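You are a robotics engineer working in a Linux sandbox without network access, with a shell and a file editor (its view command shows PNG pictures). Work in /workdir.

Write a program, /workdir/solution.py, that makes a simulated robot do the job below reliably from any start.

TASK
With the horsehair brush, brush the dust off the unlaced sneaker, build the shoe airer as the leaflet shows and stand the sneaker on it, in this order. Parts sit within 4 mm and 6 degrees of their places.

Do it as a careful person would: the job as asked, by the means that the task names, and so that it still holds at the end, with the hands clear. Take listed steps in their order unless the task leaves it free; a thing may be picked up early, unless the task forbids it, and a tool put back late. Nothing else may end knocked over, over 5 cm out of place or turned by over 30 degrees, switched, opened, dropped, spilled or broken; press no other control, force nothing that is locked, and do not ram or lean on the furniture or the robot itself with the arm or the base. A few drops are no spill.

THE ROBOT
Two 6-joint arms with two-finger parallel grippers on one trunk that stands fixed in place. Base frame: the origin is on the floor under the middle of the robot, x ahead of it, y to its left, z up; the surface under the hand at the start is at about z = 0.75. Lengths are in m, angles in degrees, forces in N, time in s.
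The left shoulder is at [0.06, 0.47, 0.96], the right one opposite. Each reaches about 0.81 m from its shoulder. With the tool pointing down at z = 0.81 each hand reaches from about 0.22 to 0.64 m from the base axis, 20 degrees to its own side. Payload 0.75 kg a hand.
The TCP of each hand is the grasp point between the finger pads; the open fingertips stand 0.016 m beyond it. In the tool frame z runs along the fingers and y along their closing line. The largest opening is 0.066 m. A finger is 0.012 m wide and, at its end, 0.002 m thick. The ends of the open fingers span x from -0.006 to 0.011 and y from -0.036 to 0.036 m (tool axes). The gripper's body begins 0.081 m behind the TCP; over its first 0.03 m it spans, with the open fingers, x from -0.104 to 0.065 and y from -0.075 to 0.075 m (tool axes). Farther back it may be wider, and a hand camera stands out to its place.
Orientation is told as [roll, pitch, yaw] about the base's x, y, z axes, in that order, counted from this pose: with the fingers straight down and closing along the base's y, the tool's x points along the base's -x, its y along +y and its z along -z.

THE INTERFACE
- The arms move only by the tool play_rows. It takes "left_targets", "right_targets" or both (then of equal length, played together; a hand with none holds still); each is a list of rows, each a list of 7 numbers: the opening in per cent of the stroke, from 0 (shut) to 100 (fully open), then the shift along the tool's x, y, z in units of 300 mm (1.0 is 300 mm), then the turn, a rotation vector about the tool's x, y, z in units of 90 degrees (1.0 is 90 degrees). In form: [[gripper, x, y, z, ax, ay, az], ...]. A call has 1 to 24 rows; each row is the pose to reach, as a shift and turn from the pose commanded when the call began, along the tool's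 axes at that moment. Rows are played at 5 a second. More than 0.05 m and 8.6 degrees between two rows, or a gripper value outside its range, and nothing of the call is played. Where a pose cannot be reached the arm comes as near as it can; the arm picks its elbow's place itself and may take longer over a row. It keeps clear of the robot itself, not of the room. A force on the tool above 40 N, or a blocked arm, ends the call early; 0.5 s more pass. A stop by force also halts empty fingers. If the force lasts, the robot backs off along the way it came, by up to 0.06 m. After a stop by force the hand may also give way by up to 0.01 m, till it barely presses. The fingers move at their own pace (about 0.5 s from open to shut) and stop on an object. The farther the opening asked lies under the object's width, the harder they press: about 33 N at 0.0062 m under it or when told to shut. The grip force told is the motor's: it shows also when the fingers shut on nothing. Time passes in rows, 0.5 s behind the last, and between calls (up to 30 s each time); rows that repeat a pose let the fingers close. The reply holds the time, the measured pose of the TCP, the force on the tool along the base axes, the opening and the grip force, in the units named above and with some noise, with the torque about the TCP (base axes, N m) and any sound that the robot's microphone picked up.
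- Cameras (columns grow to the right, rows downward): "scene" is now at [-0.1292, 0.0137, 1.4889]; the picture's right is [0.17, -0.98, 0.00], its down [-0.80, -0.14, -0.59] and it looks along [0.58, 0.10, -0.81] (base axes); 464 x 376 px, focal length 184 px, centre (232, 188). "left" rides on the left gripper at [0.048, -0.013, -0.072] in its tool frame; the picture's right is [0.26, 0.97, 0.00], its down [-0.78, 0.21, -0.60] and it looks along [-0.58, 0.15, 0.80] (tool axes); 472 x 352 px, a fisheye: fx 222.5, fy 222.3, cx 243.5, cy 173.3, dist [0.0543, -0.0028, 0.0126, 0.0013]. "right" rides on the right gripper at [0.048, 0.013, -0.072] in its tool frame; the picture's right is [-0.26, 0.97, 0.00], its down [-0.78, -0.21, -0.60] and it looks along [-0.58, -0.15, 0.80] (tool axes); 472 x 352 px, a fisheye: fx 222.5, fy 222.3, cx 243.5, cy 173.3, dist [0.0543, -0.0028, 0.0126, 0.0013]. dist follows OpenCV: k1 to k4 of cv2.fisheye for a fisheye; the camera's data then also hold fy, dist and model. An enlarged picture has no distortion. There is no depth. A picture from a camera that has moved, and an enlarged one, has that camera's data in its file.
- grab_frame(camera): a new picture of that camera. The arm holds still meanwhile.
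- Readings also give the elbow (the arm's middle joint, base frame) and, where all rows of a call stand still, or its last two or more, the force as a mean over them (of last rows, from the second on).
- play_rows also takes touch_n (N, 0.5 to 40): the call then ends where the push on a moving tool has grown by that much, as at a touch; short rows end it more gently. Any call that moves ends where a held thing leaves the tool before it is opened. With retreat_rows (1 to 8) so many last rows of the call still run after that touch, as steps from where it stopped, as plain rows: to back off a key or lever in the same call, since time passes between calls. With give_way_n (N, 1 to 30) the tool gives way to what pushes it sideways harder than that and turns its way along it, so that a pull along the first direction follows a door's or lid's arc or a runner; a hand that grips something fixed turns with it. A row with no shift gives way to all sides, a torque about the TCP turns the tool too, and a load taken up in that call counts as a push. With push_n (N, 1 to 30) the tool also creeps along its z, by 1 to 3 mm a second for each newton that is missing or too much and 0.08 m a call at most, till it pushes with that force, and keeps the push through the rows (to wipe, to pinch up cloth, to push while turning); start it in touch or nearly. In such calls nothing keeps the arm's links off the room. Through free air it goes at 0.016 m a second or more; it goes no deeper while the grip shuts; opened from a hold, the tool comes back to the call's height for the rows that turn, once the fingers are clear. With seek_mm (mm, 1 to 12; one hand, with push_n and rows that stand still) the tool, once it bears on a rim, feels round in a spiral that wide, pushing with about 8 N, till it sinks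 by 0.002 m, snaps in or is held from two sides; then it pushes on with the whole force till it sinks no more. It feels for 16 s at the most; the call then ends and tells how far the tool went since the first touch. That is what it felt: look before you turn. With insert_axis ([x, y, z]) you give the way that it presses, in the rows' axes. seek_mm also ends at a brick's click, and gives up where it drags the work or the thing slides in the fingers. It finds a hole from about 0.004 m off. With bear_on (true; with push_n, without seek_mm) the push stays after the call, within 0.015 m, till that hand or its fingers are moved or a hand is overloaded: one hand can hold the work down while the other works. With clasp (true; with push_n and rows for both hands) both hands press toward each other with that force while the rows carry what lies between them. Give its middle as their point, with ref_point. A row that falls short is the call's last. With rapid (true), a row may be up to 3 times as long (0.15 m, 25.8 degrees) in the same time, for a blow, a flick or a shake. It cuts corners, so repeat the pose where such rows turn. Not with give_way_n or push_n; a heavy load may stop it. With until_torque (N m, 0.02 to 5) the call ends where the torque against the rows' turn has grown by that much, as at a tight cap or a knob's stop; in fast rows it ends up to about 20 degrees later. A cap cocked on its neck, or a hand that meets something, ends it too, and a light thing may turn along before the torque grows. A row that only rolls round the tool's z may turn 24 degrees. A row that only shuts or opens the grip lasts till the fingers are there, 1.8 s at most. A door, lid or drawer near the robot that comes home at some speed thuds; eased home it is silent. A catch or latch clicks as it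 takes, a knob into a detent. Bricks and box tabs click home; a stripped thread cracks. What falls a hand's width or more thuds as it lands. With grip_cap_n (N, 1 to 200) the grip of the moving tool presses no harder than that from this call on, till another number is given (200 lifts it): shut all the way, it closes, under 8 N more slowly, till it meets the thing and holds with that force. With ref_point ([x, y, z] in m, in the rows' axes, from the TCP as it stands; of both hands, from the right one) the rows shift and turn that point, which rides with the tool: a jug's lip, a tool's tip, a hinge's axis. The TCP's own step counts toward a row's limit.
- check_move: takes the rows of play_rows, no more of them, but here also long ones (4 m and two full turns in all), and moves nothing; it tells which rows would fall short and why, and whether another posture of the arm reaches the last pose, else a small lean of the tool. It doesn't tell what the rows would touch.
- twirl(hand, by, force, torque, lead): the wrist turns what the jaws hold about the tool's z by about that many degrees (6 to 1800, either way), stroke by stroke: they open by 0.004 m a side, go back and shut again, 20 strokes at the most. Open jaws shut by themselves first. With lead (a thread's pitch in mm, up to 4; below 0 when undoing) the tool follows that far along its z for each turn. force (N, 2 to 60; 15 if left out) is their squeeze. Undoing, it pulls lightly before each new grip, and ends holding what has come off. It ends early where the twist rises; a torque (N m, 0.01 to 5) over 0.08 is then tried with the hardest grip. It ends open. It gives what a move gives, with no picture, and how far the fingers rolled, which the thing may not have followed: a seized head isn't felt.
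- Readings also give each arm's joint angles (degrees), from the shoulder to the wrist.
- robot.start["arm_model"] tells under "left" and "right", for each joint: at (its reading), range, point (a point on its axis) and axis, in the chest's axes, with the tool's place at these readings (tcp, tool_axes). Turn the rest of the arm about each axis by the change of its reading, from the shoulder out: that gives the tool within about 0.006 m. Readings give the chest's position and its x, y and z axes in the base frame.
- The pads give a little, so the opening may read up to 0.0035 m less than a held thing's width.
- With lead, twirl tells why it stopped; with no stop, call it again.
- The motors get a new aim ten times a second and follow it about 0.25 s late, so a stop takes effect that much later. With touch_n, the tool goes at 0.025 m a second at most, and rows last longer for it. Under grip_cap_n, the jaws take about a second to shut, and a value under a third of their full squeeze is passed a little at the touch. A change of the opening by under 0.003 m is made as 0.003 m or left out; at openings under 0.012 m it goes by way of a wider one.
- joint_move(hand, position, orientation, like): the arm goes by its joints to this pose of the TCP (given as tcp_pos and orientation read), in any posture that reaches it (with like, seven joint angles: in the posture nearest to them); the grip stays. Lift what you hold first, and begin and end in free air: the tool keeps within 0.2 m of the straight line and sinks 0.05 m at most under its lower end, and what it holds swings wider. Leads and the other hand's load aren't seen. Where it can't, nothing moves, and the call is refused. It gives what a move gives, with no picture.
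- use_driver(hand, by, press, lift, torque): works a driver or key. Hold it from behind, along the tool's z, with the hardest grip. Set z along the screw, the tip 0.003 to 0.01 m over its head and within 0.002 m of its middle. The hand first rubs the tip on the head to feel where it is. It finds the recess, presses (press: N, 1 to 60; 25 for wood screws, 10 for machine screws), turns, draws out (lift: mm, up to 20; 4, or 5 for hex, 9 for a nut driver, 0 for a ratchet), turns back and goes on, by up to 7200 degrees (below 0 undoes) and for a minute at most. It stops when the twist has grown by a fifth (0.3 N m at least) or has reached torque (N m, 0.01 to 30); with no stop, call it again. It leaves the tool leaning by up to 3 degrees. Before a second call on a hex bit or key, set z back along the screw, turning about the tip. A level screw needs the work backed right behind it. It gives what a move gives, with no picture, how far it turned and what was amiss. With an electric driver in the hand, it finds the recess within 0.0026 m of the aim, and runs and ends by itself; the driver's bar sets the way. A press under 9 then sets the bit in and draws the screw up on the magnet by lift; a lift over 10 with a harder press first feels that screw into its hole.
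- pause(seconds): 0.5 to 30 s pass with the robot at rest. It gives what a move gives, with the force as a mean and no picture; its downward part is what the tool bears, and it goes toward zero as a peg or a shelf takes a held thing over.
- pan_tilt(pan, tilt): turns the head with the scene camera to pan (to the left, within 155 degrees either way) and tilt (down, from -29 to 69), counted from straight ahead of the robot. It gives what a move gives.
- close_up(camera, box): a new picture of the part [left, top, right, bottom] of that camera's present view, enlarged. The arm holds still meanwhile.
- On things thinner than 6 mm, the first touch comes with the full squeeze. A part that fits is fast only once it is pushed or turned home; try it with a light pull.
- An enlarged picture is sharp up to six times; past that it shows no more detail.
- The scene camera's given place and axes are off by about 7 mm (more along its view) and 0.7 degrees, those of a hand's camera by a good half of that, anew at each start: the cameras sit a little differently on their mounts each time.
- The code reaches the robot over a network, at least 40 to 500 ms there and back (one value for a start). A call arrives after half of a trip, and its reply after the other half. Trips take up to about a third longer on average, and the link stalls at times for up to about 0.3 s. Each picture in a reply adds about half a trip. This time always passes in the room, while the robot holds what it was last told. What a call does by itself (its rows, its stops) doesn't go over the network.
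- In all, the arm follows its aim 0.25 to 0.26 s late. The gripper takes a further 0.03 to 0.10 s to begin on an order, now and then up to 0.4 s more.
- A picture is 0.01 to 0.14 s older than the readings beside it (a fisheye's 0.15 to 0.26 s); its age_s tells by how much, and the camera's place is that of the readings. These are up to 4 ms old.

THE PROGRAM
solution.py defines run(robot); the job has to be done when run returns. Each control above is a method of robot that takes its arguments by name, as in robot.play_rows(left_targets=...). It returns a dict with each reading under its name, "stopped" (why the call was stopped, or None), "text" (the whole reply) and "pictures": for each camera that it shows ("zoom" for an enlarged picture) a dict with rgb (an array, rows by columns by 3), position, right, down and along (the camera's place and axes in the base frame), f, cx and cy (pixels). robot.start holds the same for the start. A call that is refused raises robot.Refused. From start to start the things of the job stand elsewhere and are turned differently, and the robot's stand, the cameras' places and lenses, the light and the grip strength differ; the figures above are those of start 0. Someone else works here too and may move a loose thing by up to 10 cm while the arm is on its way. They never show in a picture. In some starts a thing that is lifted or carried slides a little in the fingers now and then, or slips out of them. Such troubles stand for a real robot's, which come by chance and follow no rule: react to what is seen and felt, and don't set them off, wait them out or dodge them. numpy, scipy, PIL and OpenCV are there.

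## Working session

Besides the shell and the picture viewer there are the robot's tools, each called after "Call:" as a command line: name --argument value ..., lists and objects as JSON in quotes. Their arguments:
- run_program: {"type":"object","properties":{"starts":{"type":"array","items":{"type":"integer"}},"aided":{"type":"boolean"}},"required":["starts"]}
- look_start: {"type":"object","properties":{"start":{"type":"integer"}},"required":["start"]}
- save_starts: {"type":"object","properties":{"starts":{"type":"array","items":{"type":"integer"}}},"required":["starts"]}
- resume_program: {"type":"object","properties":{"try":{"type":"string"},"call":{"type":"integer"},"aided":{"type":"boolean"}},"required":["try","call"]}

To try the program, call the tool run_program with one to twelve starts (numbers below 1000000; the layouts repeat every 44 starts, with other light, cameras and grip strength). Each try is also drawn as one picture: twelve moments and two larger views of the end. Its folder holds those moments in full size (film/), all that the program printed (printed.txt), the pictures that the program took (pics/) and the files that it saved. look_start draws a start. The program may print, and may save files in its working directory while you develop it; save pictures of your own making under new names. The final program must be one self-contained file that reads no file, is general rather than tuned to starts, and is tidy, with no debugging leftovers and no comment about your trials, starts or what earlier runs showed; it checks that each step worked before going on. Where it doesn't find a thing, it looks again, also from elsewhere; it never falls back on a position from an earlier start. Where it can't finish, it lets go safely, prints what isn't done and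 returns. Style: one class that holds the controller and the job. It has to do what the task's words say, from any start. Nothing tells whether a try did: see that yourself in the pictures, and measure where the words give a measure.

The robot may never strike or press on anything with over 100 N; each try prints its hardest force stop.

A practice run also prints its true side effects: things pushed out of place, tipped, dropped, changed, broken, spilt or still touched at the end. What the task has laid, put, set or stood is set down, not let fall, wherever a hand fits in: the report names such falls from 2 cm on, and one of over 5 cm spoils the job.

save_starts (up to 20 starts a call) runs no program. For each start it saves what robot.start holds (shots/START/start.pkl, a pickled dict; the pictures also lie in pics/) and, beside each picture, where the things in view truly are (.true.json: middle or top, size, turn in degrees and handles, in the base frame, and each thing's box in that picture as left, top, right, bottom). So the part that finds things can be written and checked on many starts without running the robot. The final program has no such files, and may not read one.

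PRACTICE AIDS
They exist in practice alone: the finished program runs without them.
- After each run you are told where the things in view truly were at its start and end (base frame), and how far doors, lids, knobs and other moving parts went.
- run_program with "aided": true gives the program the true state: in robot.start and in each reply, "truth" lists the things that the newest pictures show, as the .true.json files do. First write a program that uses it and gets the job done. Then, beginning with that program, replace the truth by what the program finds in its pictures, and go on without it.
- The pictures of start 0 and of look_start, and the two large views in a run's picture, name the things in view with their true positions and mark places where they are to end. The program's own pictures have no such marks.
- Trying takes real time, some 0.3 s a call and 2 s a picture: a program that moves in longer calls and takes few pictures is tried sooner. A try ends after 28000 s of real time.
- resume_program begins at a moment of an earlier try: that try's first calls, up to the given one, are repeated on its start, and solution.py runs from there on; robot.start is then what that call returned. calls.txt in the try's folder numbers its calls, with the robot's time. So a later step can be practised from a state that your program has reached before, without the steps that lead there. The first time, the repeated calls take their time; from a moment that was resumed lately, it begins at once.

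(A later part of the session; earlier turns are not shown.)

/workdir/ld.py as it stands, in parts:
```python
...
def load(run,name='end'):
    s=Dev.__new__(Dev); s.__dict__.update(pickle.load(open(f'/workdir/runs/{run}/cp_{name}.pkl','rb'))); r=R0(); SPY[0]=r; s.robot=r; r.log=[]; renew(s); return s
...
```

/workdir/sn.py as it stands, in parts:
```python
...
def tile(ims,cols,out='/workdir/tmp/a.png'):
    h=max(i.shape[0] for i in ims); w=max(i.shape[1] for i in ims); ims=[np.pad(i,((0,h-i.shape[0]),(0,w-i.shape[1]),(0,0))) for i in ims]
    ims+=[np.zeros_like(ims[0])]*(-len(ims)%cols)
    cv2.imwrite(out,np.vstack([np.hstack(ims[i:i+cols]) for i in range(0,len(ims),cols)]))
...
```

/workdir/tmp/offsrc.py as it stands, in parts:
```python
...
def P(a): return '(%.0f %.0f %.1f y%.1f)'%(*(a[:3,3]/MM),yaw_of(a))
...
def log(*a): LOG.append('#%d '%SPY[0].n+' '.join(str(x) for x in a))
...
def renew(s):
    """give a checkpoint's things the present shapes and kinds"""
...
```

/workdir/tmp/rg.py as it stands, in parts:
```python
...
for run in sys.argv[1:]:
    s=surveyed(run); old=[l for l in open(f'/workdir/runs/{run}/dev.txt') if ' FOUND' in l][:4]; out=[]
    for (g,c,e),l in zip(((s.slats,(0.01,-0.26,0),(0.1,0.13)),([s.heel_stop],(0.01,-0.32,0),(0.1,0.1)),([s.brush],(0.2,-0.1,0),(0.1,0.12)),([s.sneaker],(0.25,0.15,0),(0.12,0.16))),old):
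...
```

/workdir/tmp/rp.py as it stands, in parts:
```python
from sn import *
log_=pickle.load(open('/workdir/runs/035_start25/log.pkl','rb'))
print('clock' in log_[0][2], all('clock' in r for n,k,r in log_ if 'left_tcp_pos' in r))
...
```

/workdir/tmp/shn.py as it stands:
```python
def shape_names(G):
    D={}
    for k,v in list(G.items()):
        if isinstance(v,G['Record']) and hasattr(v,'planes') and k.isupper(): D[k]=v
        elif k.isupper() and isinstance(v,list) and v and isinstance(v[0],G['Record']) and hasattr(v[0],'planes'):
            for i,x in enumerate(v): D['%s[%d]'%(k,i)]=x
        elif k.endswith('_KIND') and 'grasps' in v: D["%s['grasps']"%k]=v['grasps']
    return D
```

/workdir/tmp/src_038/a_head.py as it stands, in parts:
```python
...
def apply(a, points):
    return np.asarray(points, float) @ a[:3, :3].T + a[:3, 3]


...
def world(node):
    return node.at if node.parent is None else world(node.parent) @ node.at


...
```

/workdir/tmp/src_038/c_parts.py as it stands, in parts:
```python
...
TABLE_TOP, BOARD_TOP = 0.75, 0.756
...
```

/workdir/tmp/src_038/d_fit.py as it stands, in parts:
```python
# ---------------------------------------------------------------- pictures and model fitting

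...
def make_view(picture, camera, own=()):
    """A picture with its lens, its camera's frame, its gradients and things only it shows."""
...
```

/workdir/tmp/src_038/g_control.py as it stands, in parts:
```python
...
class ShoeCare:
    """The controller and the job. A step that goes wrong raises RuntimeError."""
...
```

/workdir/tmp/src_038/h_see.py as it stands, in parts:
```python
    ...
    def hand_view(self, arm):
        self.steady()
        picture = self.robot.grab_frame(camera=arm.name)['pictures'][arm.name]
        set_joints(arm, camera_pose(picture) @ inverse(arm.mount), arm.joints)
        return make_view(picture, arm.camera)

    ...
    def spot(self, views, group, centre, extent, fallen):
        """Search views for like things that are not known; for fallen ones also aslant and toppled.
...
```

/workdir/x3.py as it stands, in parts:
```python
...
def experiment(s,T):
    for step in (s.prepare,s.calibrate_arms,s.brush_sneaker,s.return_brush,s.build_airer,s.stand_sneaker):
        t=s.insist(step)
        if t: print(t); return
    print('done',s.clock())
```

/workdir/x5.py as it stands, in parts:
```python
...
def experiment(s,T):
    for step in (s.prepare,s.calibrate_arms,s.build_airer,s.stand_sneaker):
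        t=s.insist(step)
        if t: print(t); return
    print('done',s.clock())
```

```bash
cd /workdir; cat sn.py; grep -n "def drawn_in" -A14 src/e_arm.py; grep -n "def within_reach" -A8 src/e_arm.py;  grep -n "def stretch" -A8 src/e_arm.py; grep -n "def path_through" -A18 src/e_arm.py; grep -n "def joints_for" -A32 src/e_arm.py; grep -n "def in_line" -A12 src/*.py; ls runs | tail -22; nproc
```

```text
from ld import *
import io
exec(open('/workdir/tmp/shn.py').read())
NAMES=shape_names(globals())
class Un(pickle.Unpickler):
    def persistent_load(s,k): return NAMES[k]
def snaps(run): return pickle.load(open(f'/workdir/runs/{run}/snap.pkl','rb'))
def opened(h):
    st,vs,things,loose,arm,a,k=Un(io.BytesIO(h['data'])).load(); s=ShoeCare.__new__(ShoeCare); s.__dict__.update(st); renew(s)
    return s,[make_view(v,v['cam']) for v in vs],things,loose,arm,a,k
def terr(s,h,thing):
    T=h['truth'].get(TN[thing.name]); tf=h['tfoot']
    if not T or not tf: return np.full(3,np.nan)
    c=apply(world(thing),(thing.corners.min(0)+thing.corners.max(0))/2)-world(s.foot)[:3,3]+(0,0,BOARD_TOP); f=np.r_[tf['centre'][:2],0]
    return min((c-(np.array(t['centre'])-f) for t in T),key=norm)/MM
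def overlay(s,v,arm=None,sc=2):
    return draw(v,s.in_sight(),[p for o in s.known for p in o.parts]+(arm.fingers if arm else []),sc)
def tile(ims,cols,out='/workdir/tmp/a.png'):
    h=max(i.shape[0] for i in ims); w=max(i.shape[1] for i in ims); ims=[np.pad(i,((0,h-i.shape[0]),(0,w-i.shape[1]),(0,0))) for i in ims]
    ims+=[np.zeros_like(ims[0])]*(-len(ims)%cols)
    cv2.imwrite(out,np.vstack([np.hstack(ims[i:i+cols]) for i in range(0,len(ims),cols)]))
def patch_frames(s,shades=True):
    seen=set()
    def walk(o):
        if id(o) in seen: return
        seen.add(id(o))
        if isinstance(o,Record):
            if hasattr(o,'parent') and not hasattr(o,'shades'): o.shades=False
            for v in o.__dict__.values(): walk(v)
        elif isinstance(o,(list,tuple)):
            for v in o: walk(v)
    walk(list(s.__dict__.values()))
    for a in s.arms: a.hold.shades=shades
130:def drawn_in(arm, target):
131-    """The pose moved level toward the shoulder, as far as it lies out of reach."""
132-    wrist = wrist_of(arm, target) - arm.errors[-3:]
133-    excess = norm(wrist[:2]) - math.sqrt(max(REACH ** 2 - wrist[2] ** 2, 0.05))
134-    return shift(*-max(excess, 0) * unit(wrist[:2])) @ target
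135-
136-
137-def path_through(arm, joints, corners, pace):
138-    """Postures, a row apart, along straight lines through poses; None if one is out of reach."""
139-    path = [joints]
140-    for corner in corners:
141-        first, last = path[-1], joints_for(arm, corner)
142-        if last is None:
143-            return None
144-        start = true_forward(arm, first)[0]
86:def within_reach(arm, tool):
87-    """Whether a pose may be planned for; the last millimetres are kept for corrections."""
88-    return stretch(arm, tool) < REACH + 3 * MM
89-
90-
91-def leeway(arm, joints):
92-    return np.minimum(joints - arm.limits[:, 0], arm.limits[:, 1] - joints).min()
93-
94-
81:def stretch(arm, tool):
82-    """How far the wrist is from the shoulder; the readings' errors shift it a little."""
83-    return norm(wrist_of(arm, tool) - arm.errors[-3:])
84-
85-
86-def within_reach(arm, tool):
87-    """Whether a pose may be planned for; the last millimetres are kept for corrections."""
88-    return stretch(arm, tool) < REACH + 3 * MM
89-
137:def path_through(arm, joints, corners, pace):
138-    """Postures, a row apart, along straight lines through poses; None if one is out of reach."""
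139-    path = [joints]
140-    for corner in corners:
141-        first, last = path[-1], joints_for(arm, corner)
142-        if last is None:
143-            return None
144-        start = true_forward(arm, first)[0]
145-        step, swing = gap(start, corner), np.abs(last - first).max()
146-        count = math.ceil(max(norm(step[:3]) / pace, norm(step[3:]) / 0.12, swing / 0.12, 1))
147-        for share in np.arange(1, count) / count:
148-            target, guess = moved(start, step * share), first + (last - first) * share
149-            if swing > math.pi / 2:
150-                target[:3, :3] = true_forward(arm, guess)[0][:3, :3]
151-            path.append(solve(true_forward, arm, drawn_in(arm, target), guess))
152-            if path[-1] is None or np.abs(path[-1] - path[-2]).max() > 0.4:
153-                return None
154-        path.append(last)
155-    return path[1:]
113:def joints_for(arm, target):
114-    """The posture for a pose of the tool, or None if it is out of reach."""
115-    if not 0.15 < stretch(arm, target) < REACH + 7 * MM:
116-        return None
117-    joints = plain_joints(arm, target)
118-    joints = solve(true_forward, arm, target, joints) if leeway(arm, joints) > 0 else None
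119-    return None if joints is None or leeway(arm, joints) < 3 * DEG or joints[4] < 12 * DEG else joints
120-
121-
122-def effort(arm, joints):
123-    """A cost for a posture: far from the present one, near a joint's limit, with a straight wrist
124-    or a straight elbow."""
125-    reach = stretch(arm, true_forward(arm, joints)[0])
126-    return (np.abs(joints - arm.joints).max() / 3 + max(0, 25 - leeway(arm, joints) / DEG) / 5
127-            + 0.7 / math.sin(joints[4]) + max(0, reach - 0.55) / 0.02)
128-
129-
130-def drawn_in(arm, target):
131-    """The pose moved level toward the shoulder, as far as it lies out of reach."""
132-    wrist = wrist_of(arm, target) - arm.errors[-3:]
133-    excess = norm(wrist[:2]) - math.sqrt(max(REACH ** 2 - wrist[2] ** 2, 0.05))
134-    return shift(*-max(excess, 0) * unit(wrist[:2])) @ target
135-
136-
137-def path_through(arm, joints, corners, pace):
138-    """Postures, a row apart, along straight lines through poses; None if one is out of reach."""
139-    path = [joints]
140-    for corner in corners:
141-        first, last = path[-1], joints_for(arm, corner)
142-        if last is None:
143-            return None
144-        start = true_forward(arm, first)[0]
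145-        step, swing = gap(start, corner), np.abs(last - first).max()
src/d_fit.py:64:def in_line(eye, a, b):
src/d_fit.py-65-    """Whether much of one thing is seen from an eye where another one is."""
src/d_fit.py-66-    core = apply(world(a), 0.7 * a.shape.points + 0.3 * a.corners.mean(0))[::3]
src/d_fit.py-67-    return (cast(eye, unit(core - eye), b.parts)[1] >= 0).mean() > 0.35
src/d_fit.py-68-
src/d_fit.py-69-
src/d_fit.py-70-def tones(things, index, normals):
src/d_fit.py-71-    """The colours to expect where rays have met things; not a number where that isn't known."""
src/d_fit.py-72-    colours = np.array([thing.shape.colour or (np.nan,) * 3 for thing in things] + [(np.nan,) * 3])
src/d_fit.py-73-    return colours[index] * (0.7 + 0.3 * normals[..., 2:])
src/d_fit.py-74-
src/d_fit.py-75-
src/d_fit.py-76-def visible_edges(view, things, wanted):
034_start94
035_start24
035_start25
035_start26
035_start27
036_start0
036_start1
036_start2
036_start3
036_start4
036_start8
037_start11
037_start12
038_start28
038_start29
038_start30
038_start31
039_start27
039_start32
039_start33
039_start34
rp91
2
```

```bash
cd /workdir; cat > tmp/t1.py <<'EOF'
from sn import *
import glob,sys
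class R:
    Refused=KeyError; n=0
    def __init__(s,r): s.r=r
    def close_up(s,**k): return s.r
SPY[0]=R(None)
for run in sorted(glob.glob('/workdir/runs/03[1589]_start*'))[int(sys.argv[1])::2]:
    try:
        L=pickle.load(open(run+'/log.pkl','rb')); name=run.split('/')[-1]
        cp='calibrate_arms' if os.path.exists(run+'/cp_calibrate_arms.pkl') else 'brush_sneaker'
        s=ShoeCare.__new__(ShoeCare); s.__dict__.update(pickle.load(open(run+'/cp_%s.pkl'%cp,'rb'))); renew(s)
        n=int([l for l in open(run+'/dev.txt') if 'FIND heel stop' in l][0].split()[0][1:])+1
        was=world(s.heel_stop); s.known=[s.board,s.foot]+s.sides
        v=make_view(L[n][2]['pictures']['zoom'],s.head); c=apply(world(s.board),(0.01,-0.32,0)); c[2]=TABLE_TOP
        miss=s.spot([v],[s.heel_stop],c,(.1,.1),False)
        print(name,len(miss),P(was),P(world(s.heel_stop)),flush=True)
    except Exception as e: print(run,repr(e)[:100])
EOF
sed -i '1a import os' tmp/t1.py
(timeout 80 ./py tmp/t1.py 0 > tmp/m0.txt 2>&1 &); timeout 80 ./py tmp/t1.py 1; sleep 2; cat tmp/m0.txt; grep -n "^BOARD\b\|^BOARD =\|^KEEP_OUT\|^SLAT =\|^HEEL_STOP =\|^FOOT =\|^CLEATS" -A2 src/c_parts.py; grep -n "^def fit" -A8 src/d_fit.py
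```

```text
031_start21 0 (313 -200 756.0 y-0.0) (313 -200 756.0 y-0.0)
031_start23 0 (310 -406 756.0 y-0.8) (310 -406 756.0 y-0.8)
035_start25 0 (309 -344 756.0 y0.4) (309 -344 756.0 y0.4)
035_start27 0 (319 -193 756.0 y0.4) (319 -193 756.0 y0.4)
038_start29 0 (399 -309 756.0 y-0.8) (399 -309 756.0 y-0.8)
038_start31 0 (386 -303 756.0 y-3.2) (386 -303 756.0 y-3.2)
039_start32 0 (356 -301 756.0 y-0.5) (356 -301 756.0 y-0.5)
039_start34 0 (312 -264 756.0 y-0.9) (312 -264 756.0 y-0.9)
031_start20 0 (255 -350 756.0 y0.1) (256 -350 756.0 y0.0)
031_start22 0 (312 -299 756.0 y-0.1) (312 -299 756.0 y-0.1)
035_start24 0 (372 -342 756.0 y-0.0) (372 -342 756.0 y-0.0)
/workdir/runs/035_start26 FileNotFoundError(2, 'No such file or directory')
038_start28 0 (313 -400 756.0 y-0.2) (313 -400 756.0 y-0.2)
038_start30 0 (357 -355 756.0 y-0.5) (357 -355 756.0 y-0.5)
039_start27 0 (321 -191 756.0 y0.4) (321 -191 756.0 y0.4)
039_start33 0 (364 -200 756.0 y-0.1) (364 -200 756.0 y-0.1)
57:FOOT = make_shape(foot_blocks(), SLATE, 3 * MM)
58-SIDE = make_shape(side_blocks(), BEECH, 2 * MM)
59-# The bars are 15 mm wide; in some lights their rounded edges show a little inside of that.
60:SLAT = make_shape([block((-71.8, 71.8), (-7.3, 7.3), (0, 14.85))], BEECH, 2 * MM, swell=(0, 0.04, 0))
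61:HEEL_STOP = make_shape([block((-71.8, 71.8), (-7.3, 7.3), (0, 41.85))], WALNUT, 2 * MM,
62-                       glossy=True, swell=(0, 0.04, 0))
63:BOARD = make_shape([block((-117.5, 117.5), (-405, 405), (-6, 0))], PINE, 5 * MM)
64:CLEATS = make_shape([block((x + s * 5.2, x + s * 12.4), (y - 11.7, y + 11.7), (0, 12))
65-                     for x in (-50, 50) for y in (205, 345) for s in (-1, 1)], BEECH, 2 * MM)
66-BRUSH = [make_shape([block((-53.2, 53.2), (-19.5, 19.5), (23.5, 41.6))], (190, 123, 52), 3 * MM,
--
72:KEEP_OUT = make_shape([wedge(((-100, 100), (-840, -413), -6), ((80, 100), (-840, -413), 262)),
73-                       block((155, 400), (-358, -202), (-6, 145)),
74-                       block((132, 160), (-330, -226), (-6, 105)),
164:def fit(views, things, wanted, free, tries=1):
165-    """Move the free frames, each given as (frame, spread), till the models meet the pictures.
166-
167-    Several guesses are drawn from the spreads and annealed side by side. The result tells for
168-    each wanted thing how many clear edge points it should show and how many of them were met, and
169-    what doubt is left.
170-    """
171-    homes = [node.at for node, _ in free]
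172-    cuts = np.cumsum([scale.shape[1] for _, scale in free])
```

```bash
cd /workdir; awk '/^#16[3-9] /,/^#222 /' runs/039_start32/dev.txt | cut -c1-200 | head -40; grep '^#164 ' runs/039_start33/dev.txt | cut -c1-200; cat > tmp/t2.py <<'EOF'
from sn import *
L=pickle.load(open('/workdir/runs/039_start32/log.pkl','rb'))
ims=[]
for i in range(180,222):
    n,k,r=L[i]
    if n in('close_up','grab_frame'):
        p=next(iter(r['pictures'].values())); im=cv2.resize(p['rgb'][:,:,::-1].astype(np.uint8),(400,320)); cv2.putText(im,str(i),(5,20),0,.7,(0,0,255),2); ims.append(im)
tile(ims,4)
EOF
./py tmp/t2.py
```

```text
#163  m heel stop OK 130/133 s0.98 (358 195 794.3 y-0.2) TRUE(0 110 816 y-90 t0) err(0.4 0.1 -0.8)  heel stop[-0.2  0.5  0.   0.   0.  -0. ] 0.2s
#163 RELEASED heel stop off [-0.2  0.5  0.   0.   0.  -0. ] misplaced [0.2 0.6 0. ] TRUE(0 110 816 y-90 t0) err(0.4 0.1 -0.8) t=301
#164  m slat OK 90/90 s1.00 (356 -128 756.0 y-0.2) TRUE(0 -213 763 y-90 t0) err(-1.5 -0.7 0.4)  slat[ 0. -0.  0.  0.  0. -0.] 0.2s
#164 PICK slat right cost 11.1 grasp [  1.   0.  23.   0. -10.   0.] lean 0 t=301
#167  m slat BAD 5/79 s0.06 (356 -128 756.0 y-0.2) TRUE(0 -256 763 y-90 t0) err(-1.5 42.3 0.4) tool[0. 0. 0. 0. 0. 0.] slat[0. 0. 0. 0. 0. 0.] 0.2s
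#167  m slat BAD 8/79 s0.10 (356 -128 756.0 y-0.2) TRUE(0 -256 763 y-90 t0) err(-1.5 42.3 0.4) tool[0. 0. 0. 0. 0. 0.] slat[0. 0. 0. 0. 0. 0.] 0.3s
#167  m slat BAD 3/66 s0.04 (356 -128 756.0 y-0.2) TRUE(0 -256 763 y-90 t0) err(-1.5 42.3 0.4) tool[0. 0. 0. 0. 0. 0.] slat[0. 0. 0. 0. 0. 0.] 0.3s
#167 TROUBLE RuntimeError('the slat is not where it was') watch<pick<pick<carry<bring<install<build_airer t=328
#167 CHECKPOINT t1
#167 RECOVER
#168  m foot OK 604/659 s0.80 (358 85 756.0 y-0.3) TRUE(0 0 765 y-90 t0) err(0.0 0.0 0.0)  foot[ 0.  -0.2  0.   0.   0.  -0. ] 0.3s
#168 FIND slat
#172  m board OK 59/59 s0.79 (357 85 756.0 y-0.3)  tool[ 1.1  0.3  0.8 -0.  -0.2 -0. ] 0.4s
#173 FOUND (317 -76 756.0 y-1.1)up[0. 0. 1.]TRUE(-39 -161 763 y-91 t0) err(-1.7 -0.5 0.4) 51s
#174  m foot OK 609/659 s0.83 (358 85 756.0 y-0.3)   foot[-0.  0.  0.  0.  0. -0.] 0.2s
#175  m side OK 185/211 s0.79 (300 85 760.0 y-0.3) TRUE(-58 0 798 y-90 t0) err(-0.1 0.3 0.9)  side[-0.2  0.5  0.   0.   0.   0. ] 0.3s
#176  m side OK 159/203 s0.65 (417 85 760.0 y-0.3) TRUE(59 0 798 y-90 t0) err(-0.3 -0.4 0.9)  side[-0.3  0.4  0.   0.   0.  -0.1] 0.3s
#177  m slat OK 85/86 s0.93 (356 -257 756.0 y-0.3) TRUE(0 -342 763 y-90 t0) err(-2.1 -0.5 0.4)  slat[ 0.  -0.   0.   0.   0.   0.1] 0.1s
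#178  m slat OK 87/87 s1.00 (356 -214 756.0 y-0.3) TRUE(0 -299 763 y-90 t0) err(-2.0 -0.6 0.4)  slat[ 0.1 -0.   0.   0.   0.  -0.1] 0.1s
#179  m slat OK 90/90 s1.00 (356 -171 756.0 y-0.4) TRUE(0 -256 763 y-90 t0) err(-1.9 -0.5 0.4)  slat[-0.  -0.1  0.   0.   0.  -0.1] 0.1s
#180  m slat BAD 3/55 s0.05 (310 -313 756.0 y0.6) TRUE(0 -342 763 y-90 t0) err(-47.8 -55.8 0.4)  slat[0. 0. 0. 0. 0. 0.] 0.1s
#180  m slat BAD 33/53 s0.32 (310 -313 756.0 y0.6) TRUE(0 -342 763 y-90 t0) err(-47.8 -55.8 0.4)  slat[0. 0. 0. 0. 0. 0.] 0.2s
#180 FIND slat
#184  m board OK 63/64 s0.97 (357 85 756.0 y-0.3)  tool[ 0.3 -1.3  1.1 -0.1 -0.1  0.2] 0.1s
#190  m board OK 75/75 s0.91 (357 85 756.0 y-0.3)  tool[-0.3 -0.2  0.1 -0.  -0.1 -0. ] 0.1s
#195  m board OK 11/11 s1.00 (357 85 756.0 y-0.3)  tool[ 0.1 -0.9 -0.  -0.2 -0.1  0.1] 0.1s
#200  m board OK 105/105 s0.92 (357 85 756.0 y-0.3) TRUE(0 0 759 y-90 t0) err(-0.5 -0.5 0.0) tool[ 0.6  0.7  0.4 -0.   0.1 -0. ] 0.2s
#205  m board OK 143/143 s0.91 (357 85 756.0 y-0.3)  tool[-0.4 -1.2 -1.  -0.1  0.   0.1] 0.1s
#210  m board OK 162/185 s0.87 (357 85 756.0 y-0.3) TRUE(0 0 759 y-90 t0) err(-0.5 -0.5 0.0) tool[ 0.2  0.5  0.5  0.  -0.  -0.1] 0.3s
#215  m board OK 69/81 s0.59 (357 85 756.0 y-0.3) TRUE(0 0 759 y-90 t0) err(-0.5 -0.5 0.0) tool[1.  0.6 0.4 0.1 0.  0.2] 0.1s
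#220  m board OK 140/151 s0.90 (357 85 756.0 y-0.3)  tool[-0.7 -0.4  0.6  0.1 -0.1 -0.1] 0.2s
#221 FOUND (425 342 792.6 y73.2)up[0.52 0.13 0.84]TRUE(101 49 763 y-5 t0) err(-29.9 208.6 35.8) 406s
#222 CHECKPOINT end
#164  m slat OK 20/20 s1.00 (463 147 756.0 y88.4) TRUE(101 -38 763 y-2 t0) err(-0.7 0.3 0.4)  slat[-0.3 -0.7  0.   0.   0.  -0.1] 0.3s
#164 PICK slat left cost 9.8 grasp [ -4.   0.  21.   0.  -0. 180.] lean 10 t=295
```

View /workdir/tmp/a.png

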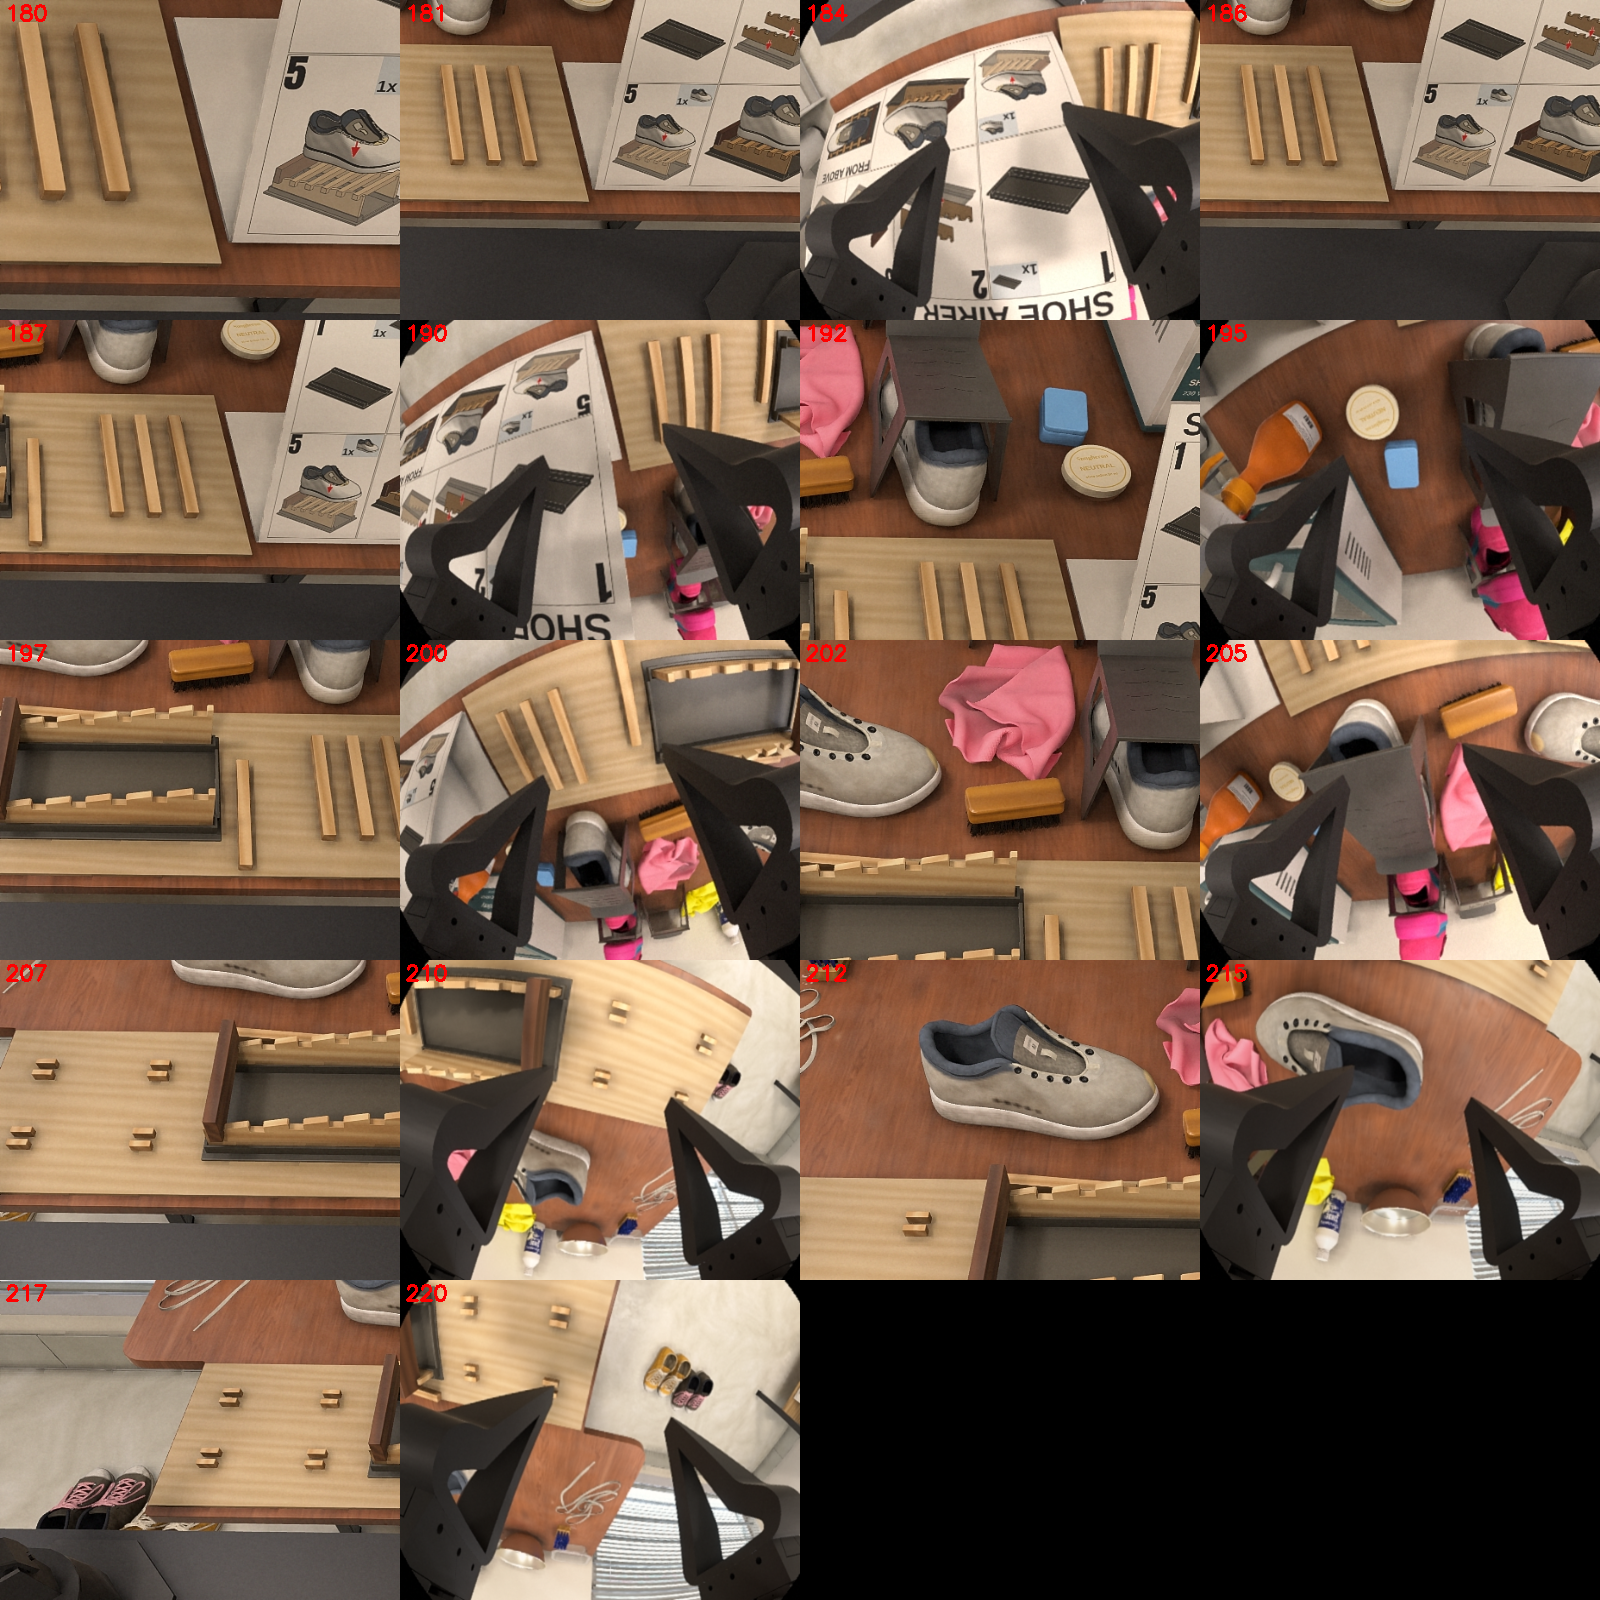

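Call:
save_starts --starts '[35,36,37,38,39,40,41,42,43]'

```text
shots/35: start.pkl, pics/000_scene.true.json, pics/000_right.true.json, pics/000_left.true.json
shots/36: start.pkl, pics/000_scene.true.json, pics/000_right.true.json, pics/000_left.true.json
shots/37: start.pkl, pics/000_scene.true.json, pics/000_right.true.json, pics/000_left.true.json
shots/38: start.pkl, pics/000_scene.true.json, pics/000_right.true.json, pics/000_left.true.json
shots/39: start.pkl, pics/000_scene.true.json, pics/000_right.true.json, pics/000_left.true.json
shots/40: start.pkl, pics/000_scene.true.json, pics/000_right.true.json, pics/000_left.true.json
shots/41: start.pkl, pics/000_scene.true.json, pics/000_right.true.json, pics/000_left.true.json
shots/42: start.pkl, pics/000_scene.true.json, pics/000_right.true.json, pics/000_left.true.json
shots/43: start.pkl, pics/000_scene.true.json, pics/000_right.true.json, pics/000_left.true.json
```

```bash
cd /workdir; ls shots | tr '\n' ' '; cat > tmp/t3.py <<'EOF'
import json,glob,numpy as np
for k in range(44):
    T={}
    for f in glob.glob(f'/workdir/shots/{k}/**/*.true.json',recursive=True):
        d=json.load(open(f)); d=d if isinstance(d,list) else d.get('things',d)
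        for t in d: T[(t['name'],tuple(np.round(t['centre'],2)))]=t
    f=[t for t in T.values() if t['name']=='airer foot']
    if not f: continue
    c=np.array(f[0]['centre']); out=[]
    for t in T.values():
        r=(np.array(t['centre'])-c)*1000
        if t['name'] in('airer slat','heel stop') and (abs(r[0])>3 or abs(t['yaw']%180-90)>2) or t['name']=='notched airer side' and (abs(abs(r[0])-50)>3 or abs(r[1]-275)>3) or t['name'] in('horsehair brush','unlaced sneaker'):
            out.append('%s(%.0f %.0f %.0f y%.0f t%.0f)'%(t['name'].split()[-1],*r,t['yaw'],t['tilt']))
    print(k,(c[:2]*1000).round(),f[0]['yaw'],*out)
EOF
python3 tmp/t3.py
```

```text
0 1 10 11 12 13 14 15 16 17 18 19 2 20 21 22 23 3 35 36 37 38 39 4 40 41 42 43 5 6 7 8 9 0 [315.  85.] -90.0 brush(193 -97 6 y-95 t0) sneaker(197 151 49 y-89 t0) stop(77 -381 12 y-89 t0) slat(101 -238 -2 y174 t0) slat(-12 -284 -2 y-75 t0)
1 [315.  85.] -90.0 brush(164 -124 6 y-91 t0) sneaker(257 133 49 y118 t0) slat(8 -265 -2 y-90 t0)
2 [365.  85.] -90.0 brush(178 -87 6 y-105 t0) sneaker(193 154 49 y-89 t0)
3 [315. -15.] -90.0 brush(175 -92 6 y-72 t0) sneaker(209 133 49 y-86 t0) slat(-11 -299 -2 y-94 t0)
4 [315.  85.] -90.0 brush(181 -108 6 y-79 t0) sneaker(256 133 49 y58 t0) slat(44 -174 -2 y-83 t0)
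5 [315. -15.] -90.0 brush(187 -120 6 y-80 t0) sneaker(229 138 49 y99 t0) slat(30 -210 -2 y93 t0)
6 [315.  35.] -90.0 brush(166 -129 6 y-87 t0) sneaker(240 104 49 y-74 t0)
7 [365. -15.] -90.0 brush(186 -97 6 y-97 t0) sneaker(231 230 49 y82 t0)
8 [315.  35.] -90.0 brush(181 -104 6 y-103 t0) sneaker(264 80 49 y0 t0)
9 [315.  35.] -90.0 brush(195 -131 6 y-81 t0) sneaker(223 102 49 y101 t0) slat(101 -241 -2 y-5 t0)
10 [315.  35.] -90.0 brush(161 -119 6 y-94 t0) sneaker(242 172 49 y111 t0)
11 [315. 185.] -90.0 brush(170 -130 6 y-88 t0) sneaker(196 88 49 y-89 t0)
12 [315. 185.] -90.0 brush(190 -65 6 y-106 t0) sneaker(218 160 49 y97 t0)
13 [315.  85.] -90.0 brush(193 -114 6 y-104 t0) sneaker(257 99 49 y-94 t0) slat(40 -184 -2 y89 t0)
14 [365.  85.] -90.0 brush(167 -109 6 y-97 t0) sneaker(234 109 49 y-103 t0) slat(98 -174 -2 y2 t0)
15 [315.  85.] -90.0 brush(195 -113 6 y-91 t0) sneaker(260 153 49 y-96 t0) slat(43 -342 -2 y-91 t0) slat(16 -164 -2 y-83 t0)
16 [365.  85.] -90.0 brush(194 -72 6 y-81 t0) sneaker(210 138 49 y-89 t0) slat(-15 -338 -2 y-92 t0)
17 [415.  85.] -90.0 brush(172 -102 6 y-86 t0) sneaker(236 185 49 y89 t0)
18 [315.  85.] -90.0 brush(180 -131 6 y84 t0) sneaker(236 212 49 y-77 t0)
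19 [415.  35.] -90.0 brush(187 -118 6 y86 t0) sneaker(213 148 49 y-85 t0)
20 [265.  35.] -90.0 brush(185 -119 6 y-101 t0) sneaker(227 98 49 y-87 t0)
21 [315. 185.] -90.0 brush(191 -116 6 y-82 t0) sneaker(208 108 49 y-82 t0) slat(99 -328 -2 y0 t0) slat(100 -108 -2 y2 t0) slat(-9 -204 -2 y-111 t0)
22 [315.  85.] -90.0 brush(193 -52 6 y58 t0) sneaker(252 210 49 y71 t0)
23 [315. -15.] -90.0 brush(183 -119 6 y-65 t0) sneaker(245 110 49 y-78 t0)
35 [415. -15.] -90.0 brush(186 -107 6 y-82 t0) sneaker(219 101 49 y-90 t0)
36 [315. 185.] -90.0 brush(196 -129 6 y-93 t0) sneaker(217 102 49 y-91 t0) slat(105 -205 -2 y0 t0)
37 [365.  85.] -90.0 brush(179 -95 6 y-92 t0) sneaker(218 121 49 y-82 t0)
38 [315. 185.] -90.0 brush(174 -112 6 y-87 t0) sneaker(200 105 49 y-91 t0)
39 [415.  85.] -90.0 brush(159 -96 6 y-92 t0) sneaker(230 120 49 y-95 t0)
40 [415. 135.] -90.0 brush(166 -123 6 y-83 t0) sneaker(197 162 49 y-93 t0)
41 [415.  85.] -90.0 brush(187 -122 6 y-97 t0) sneaker(261 107 49 y-98 t0)
42 [315. 185.] -90.0 brush(167 -127 6 y91 t0) sneaker(206 113 49 y-87 t0)
43 [415.  35.] -90.0 brush(179 -51 6 y-83 t0) sneaker(202 216 49 y-96 t0)
```

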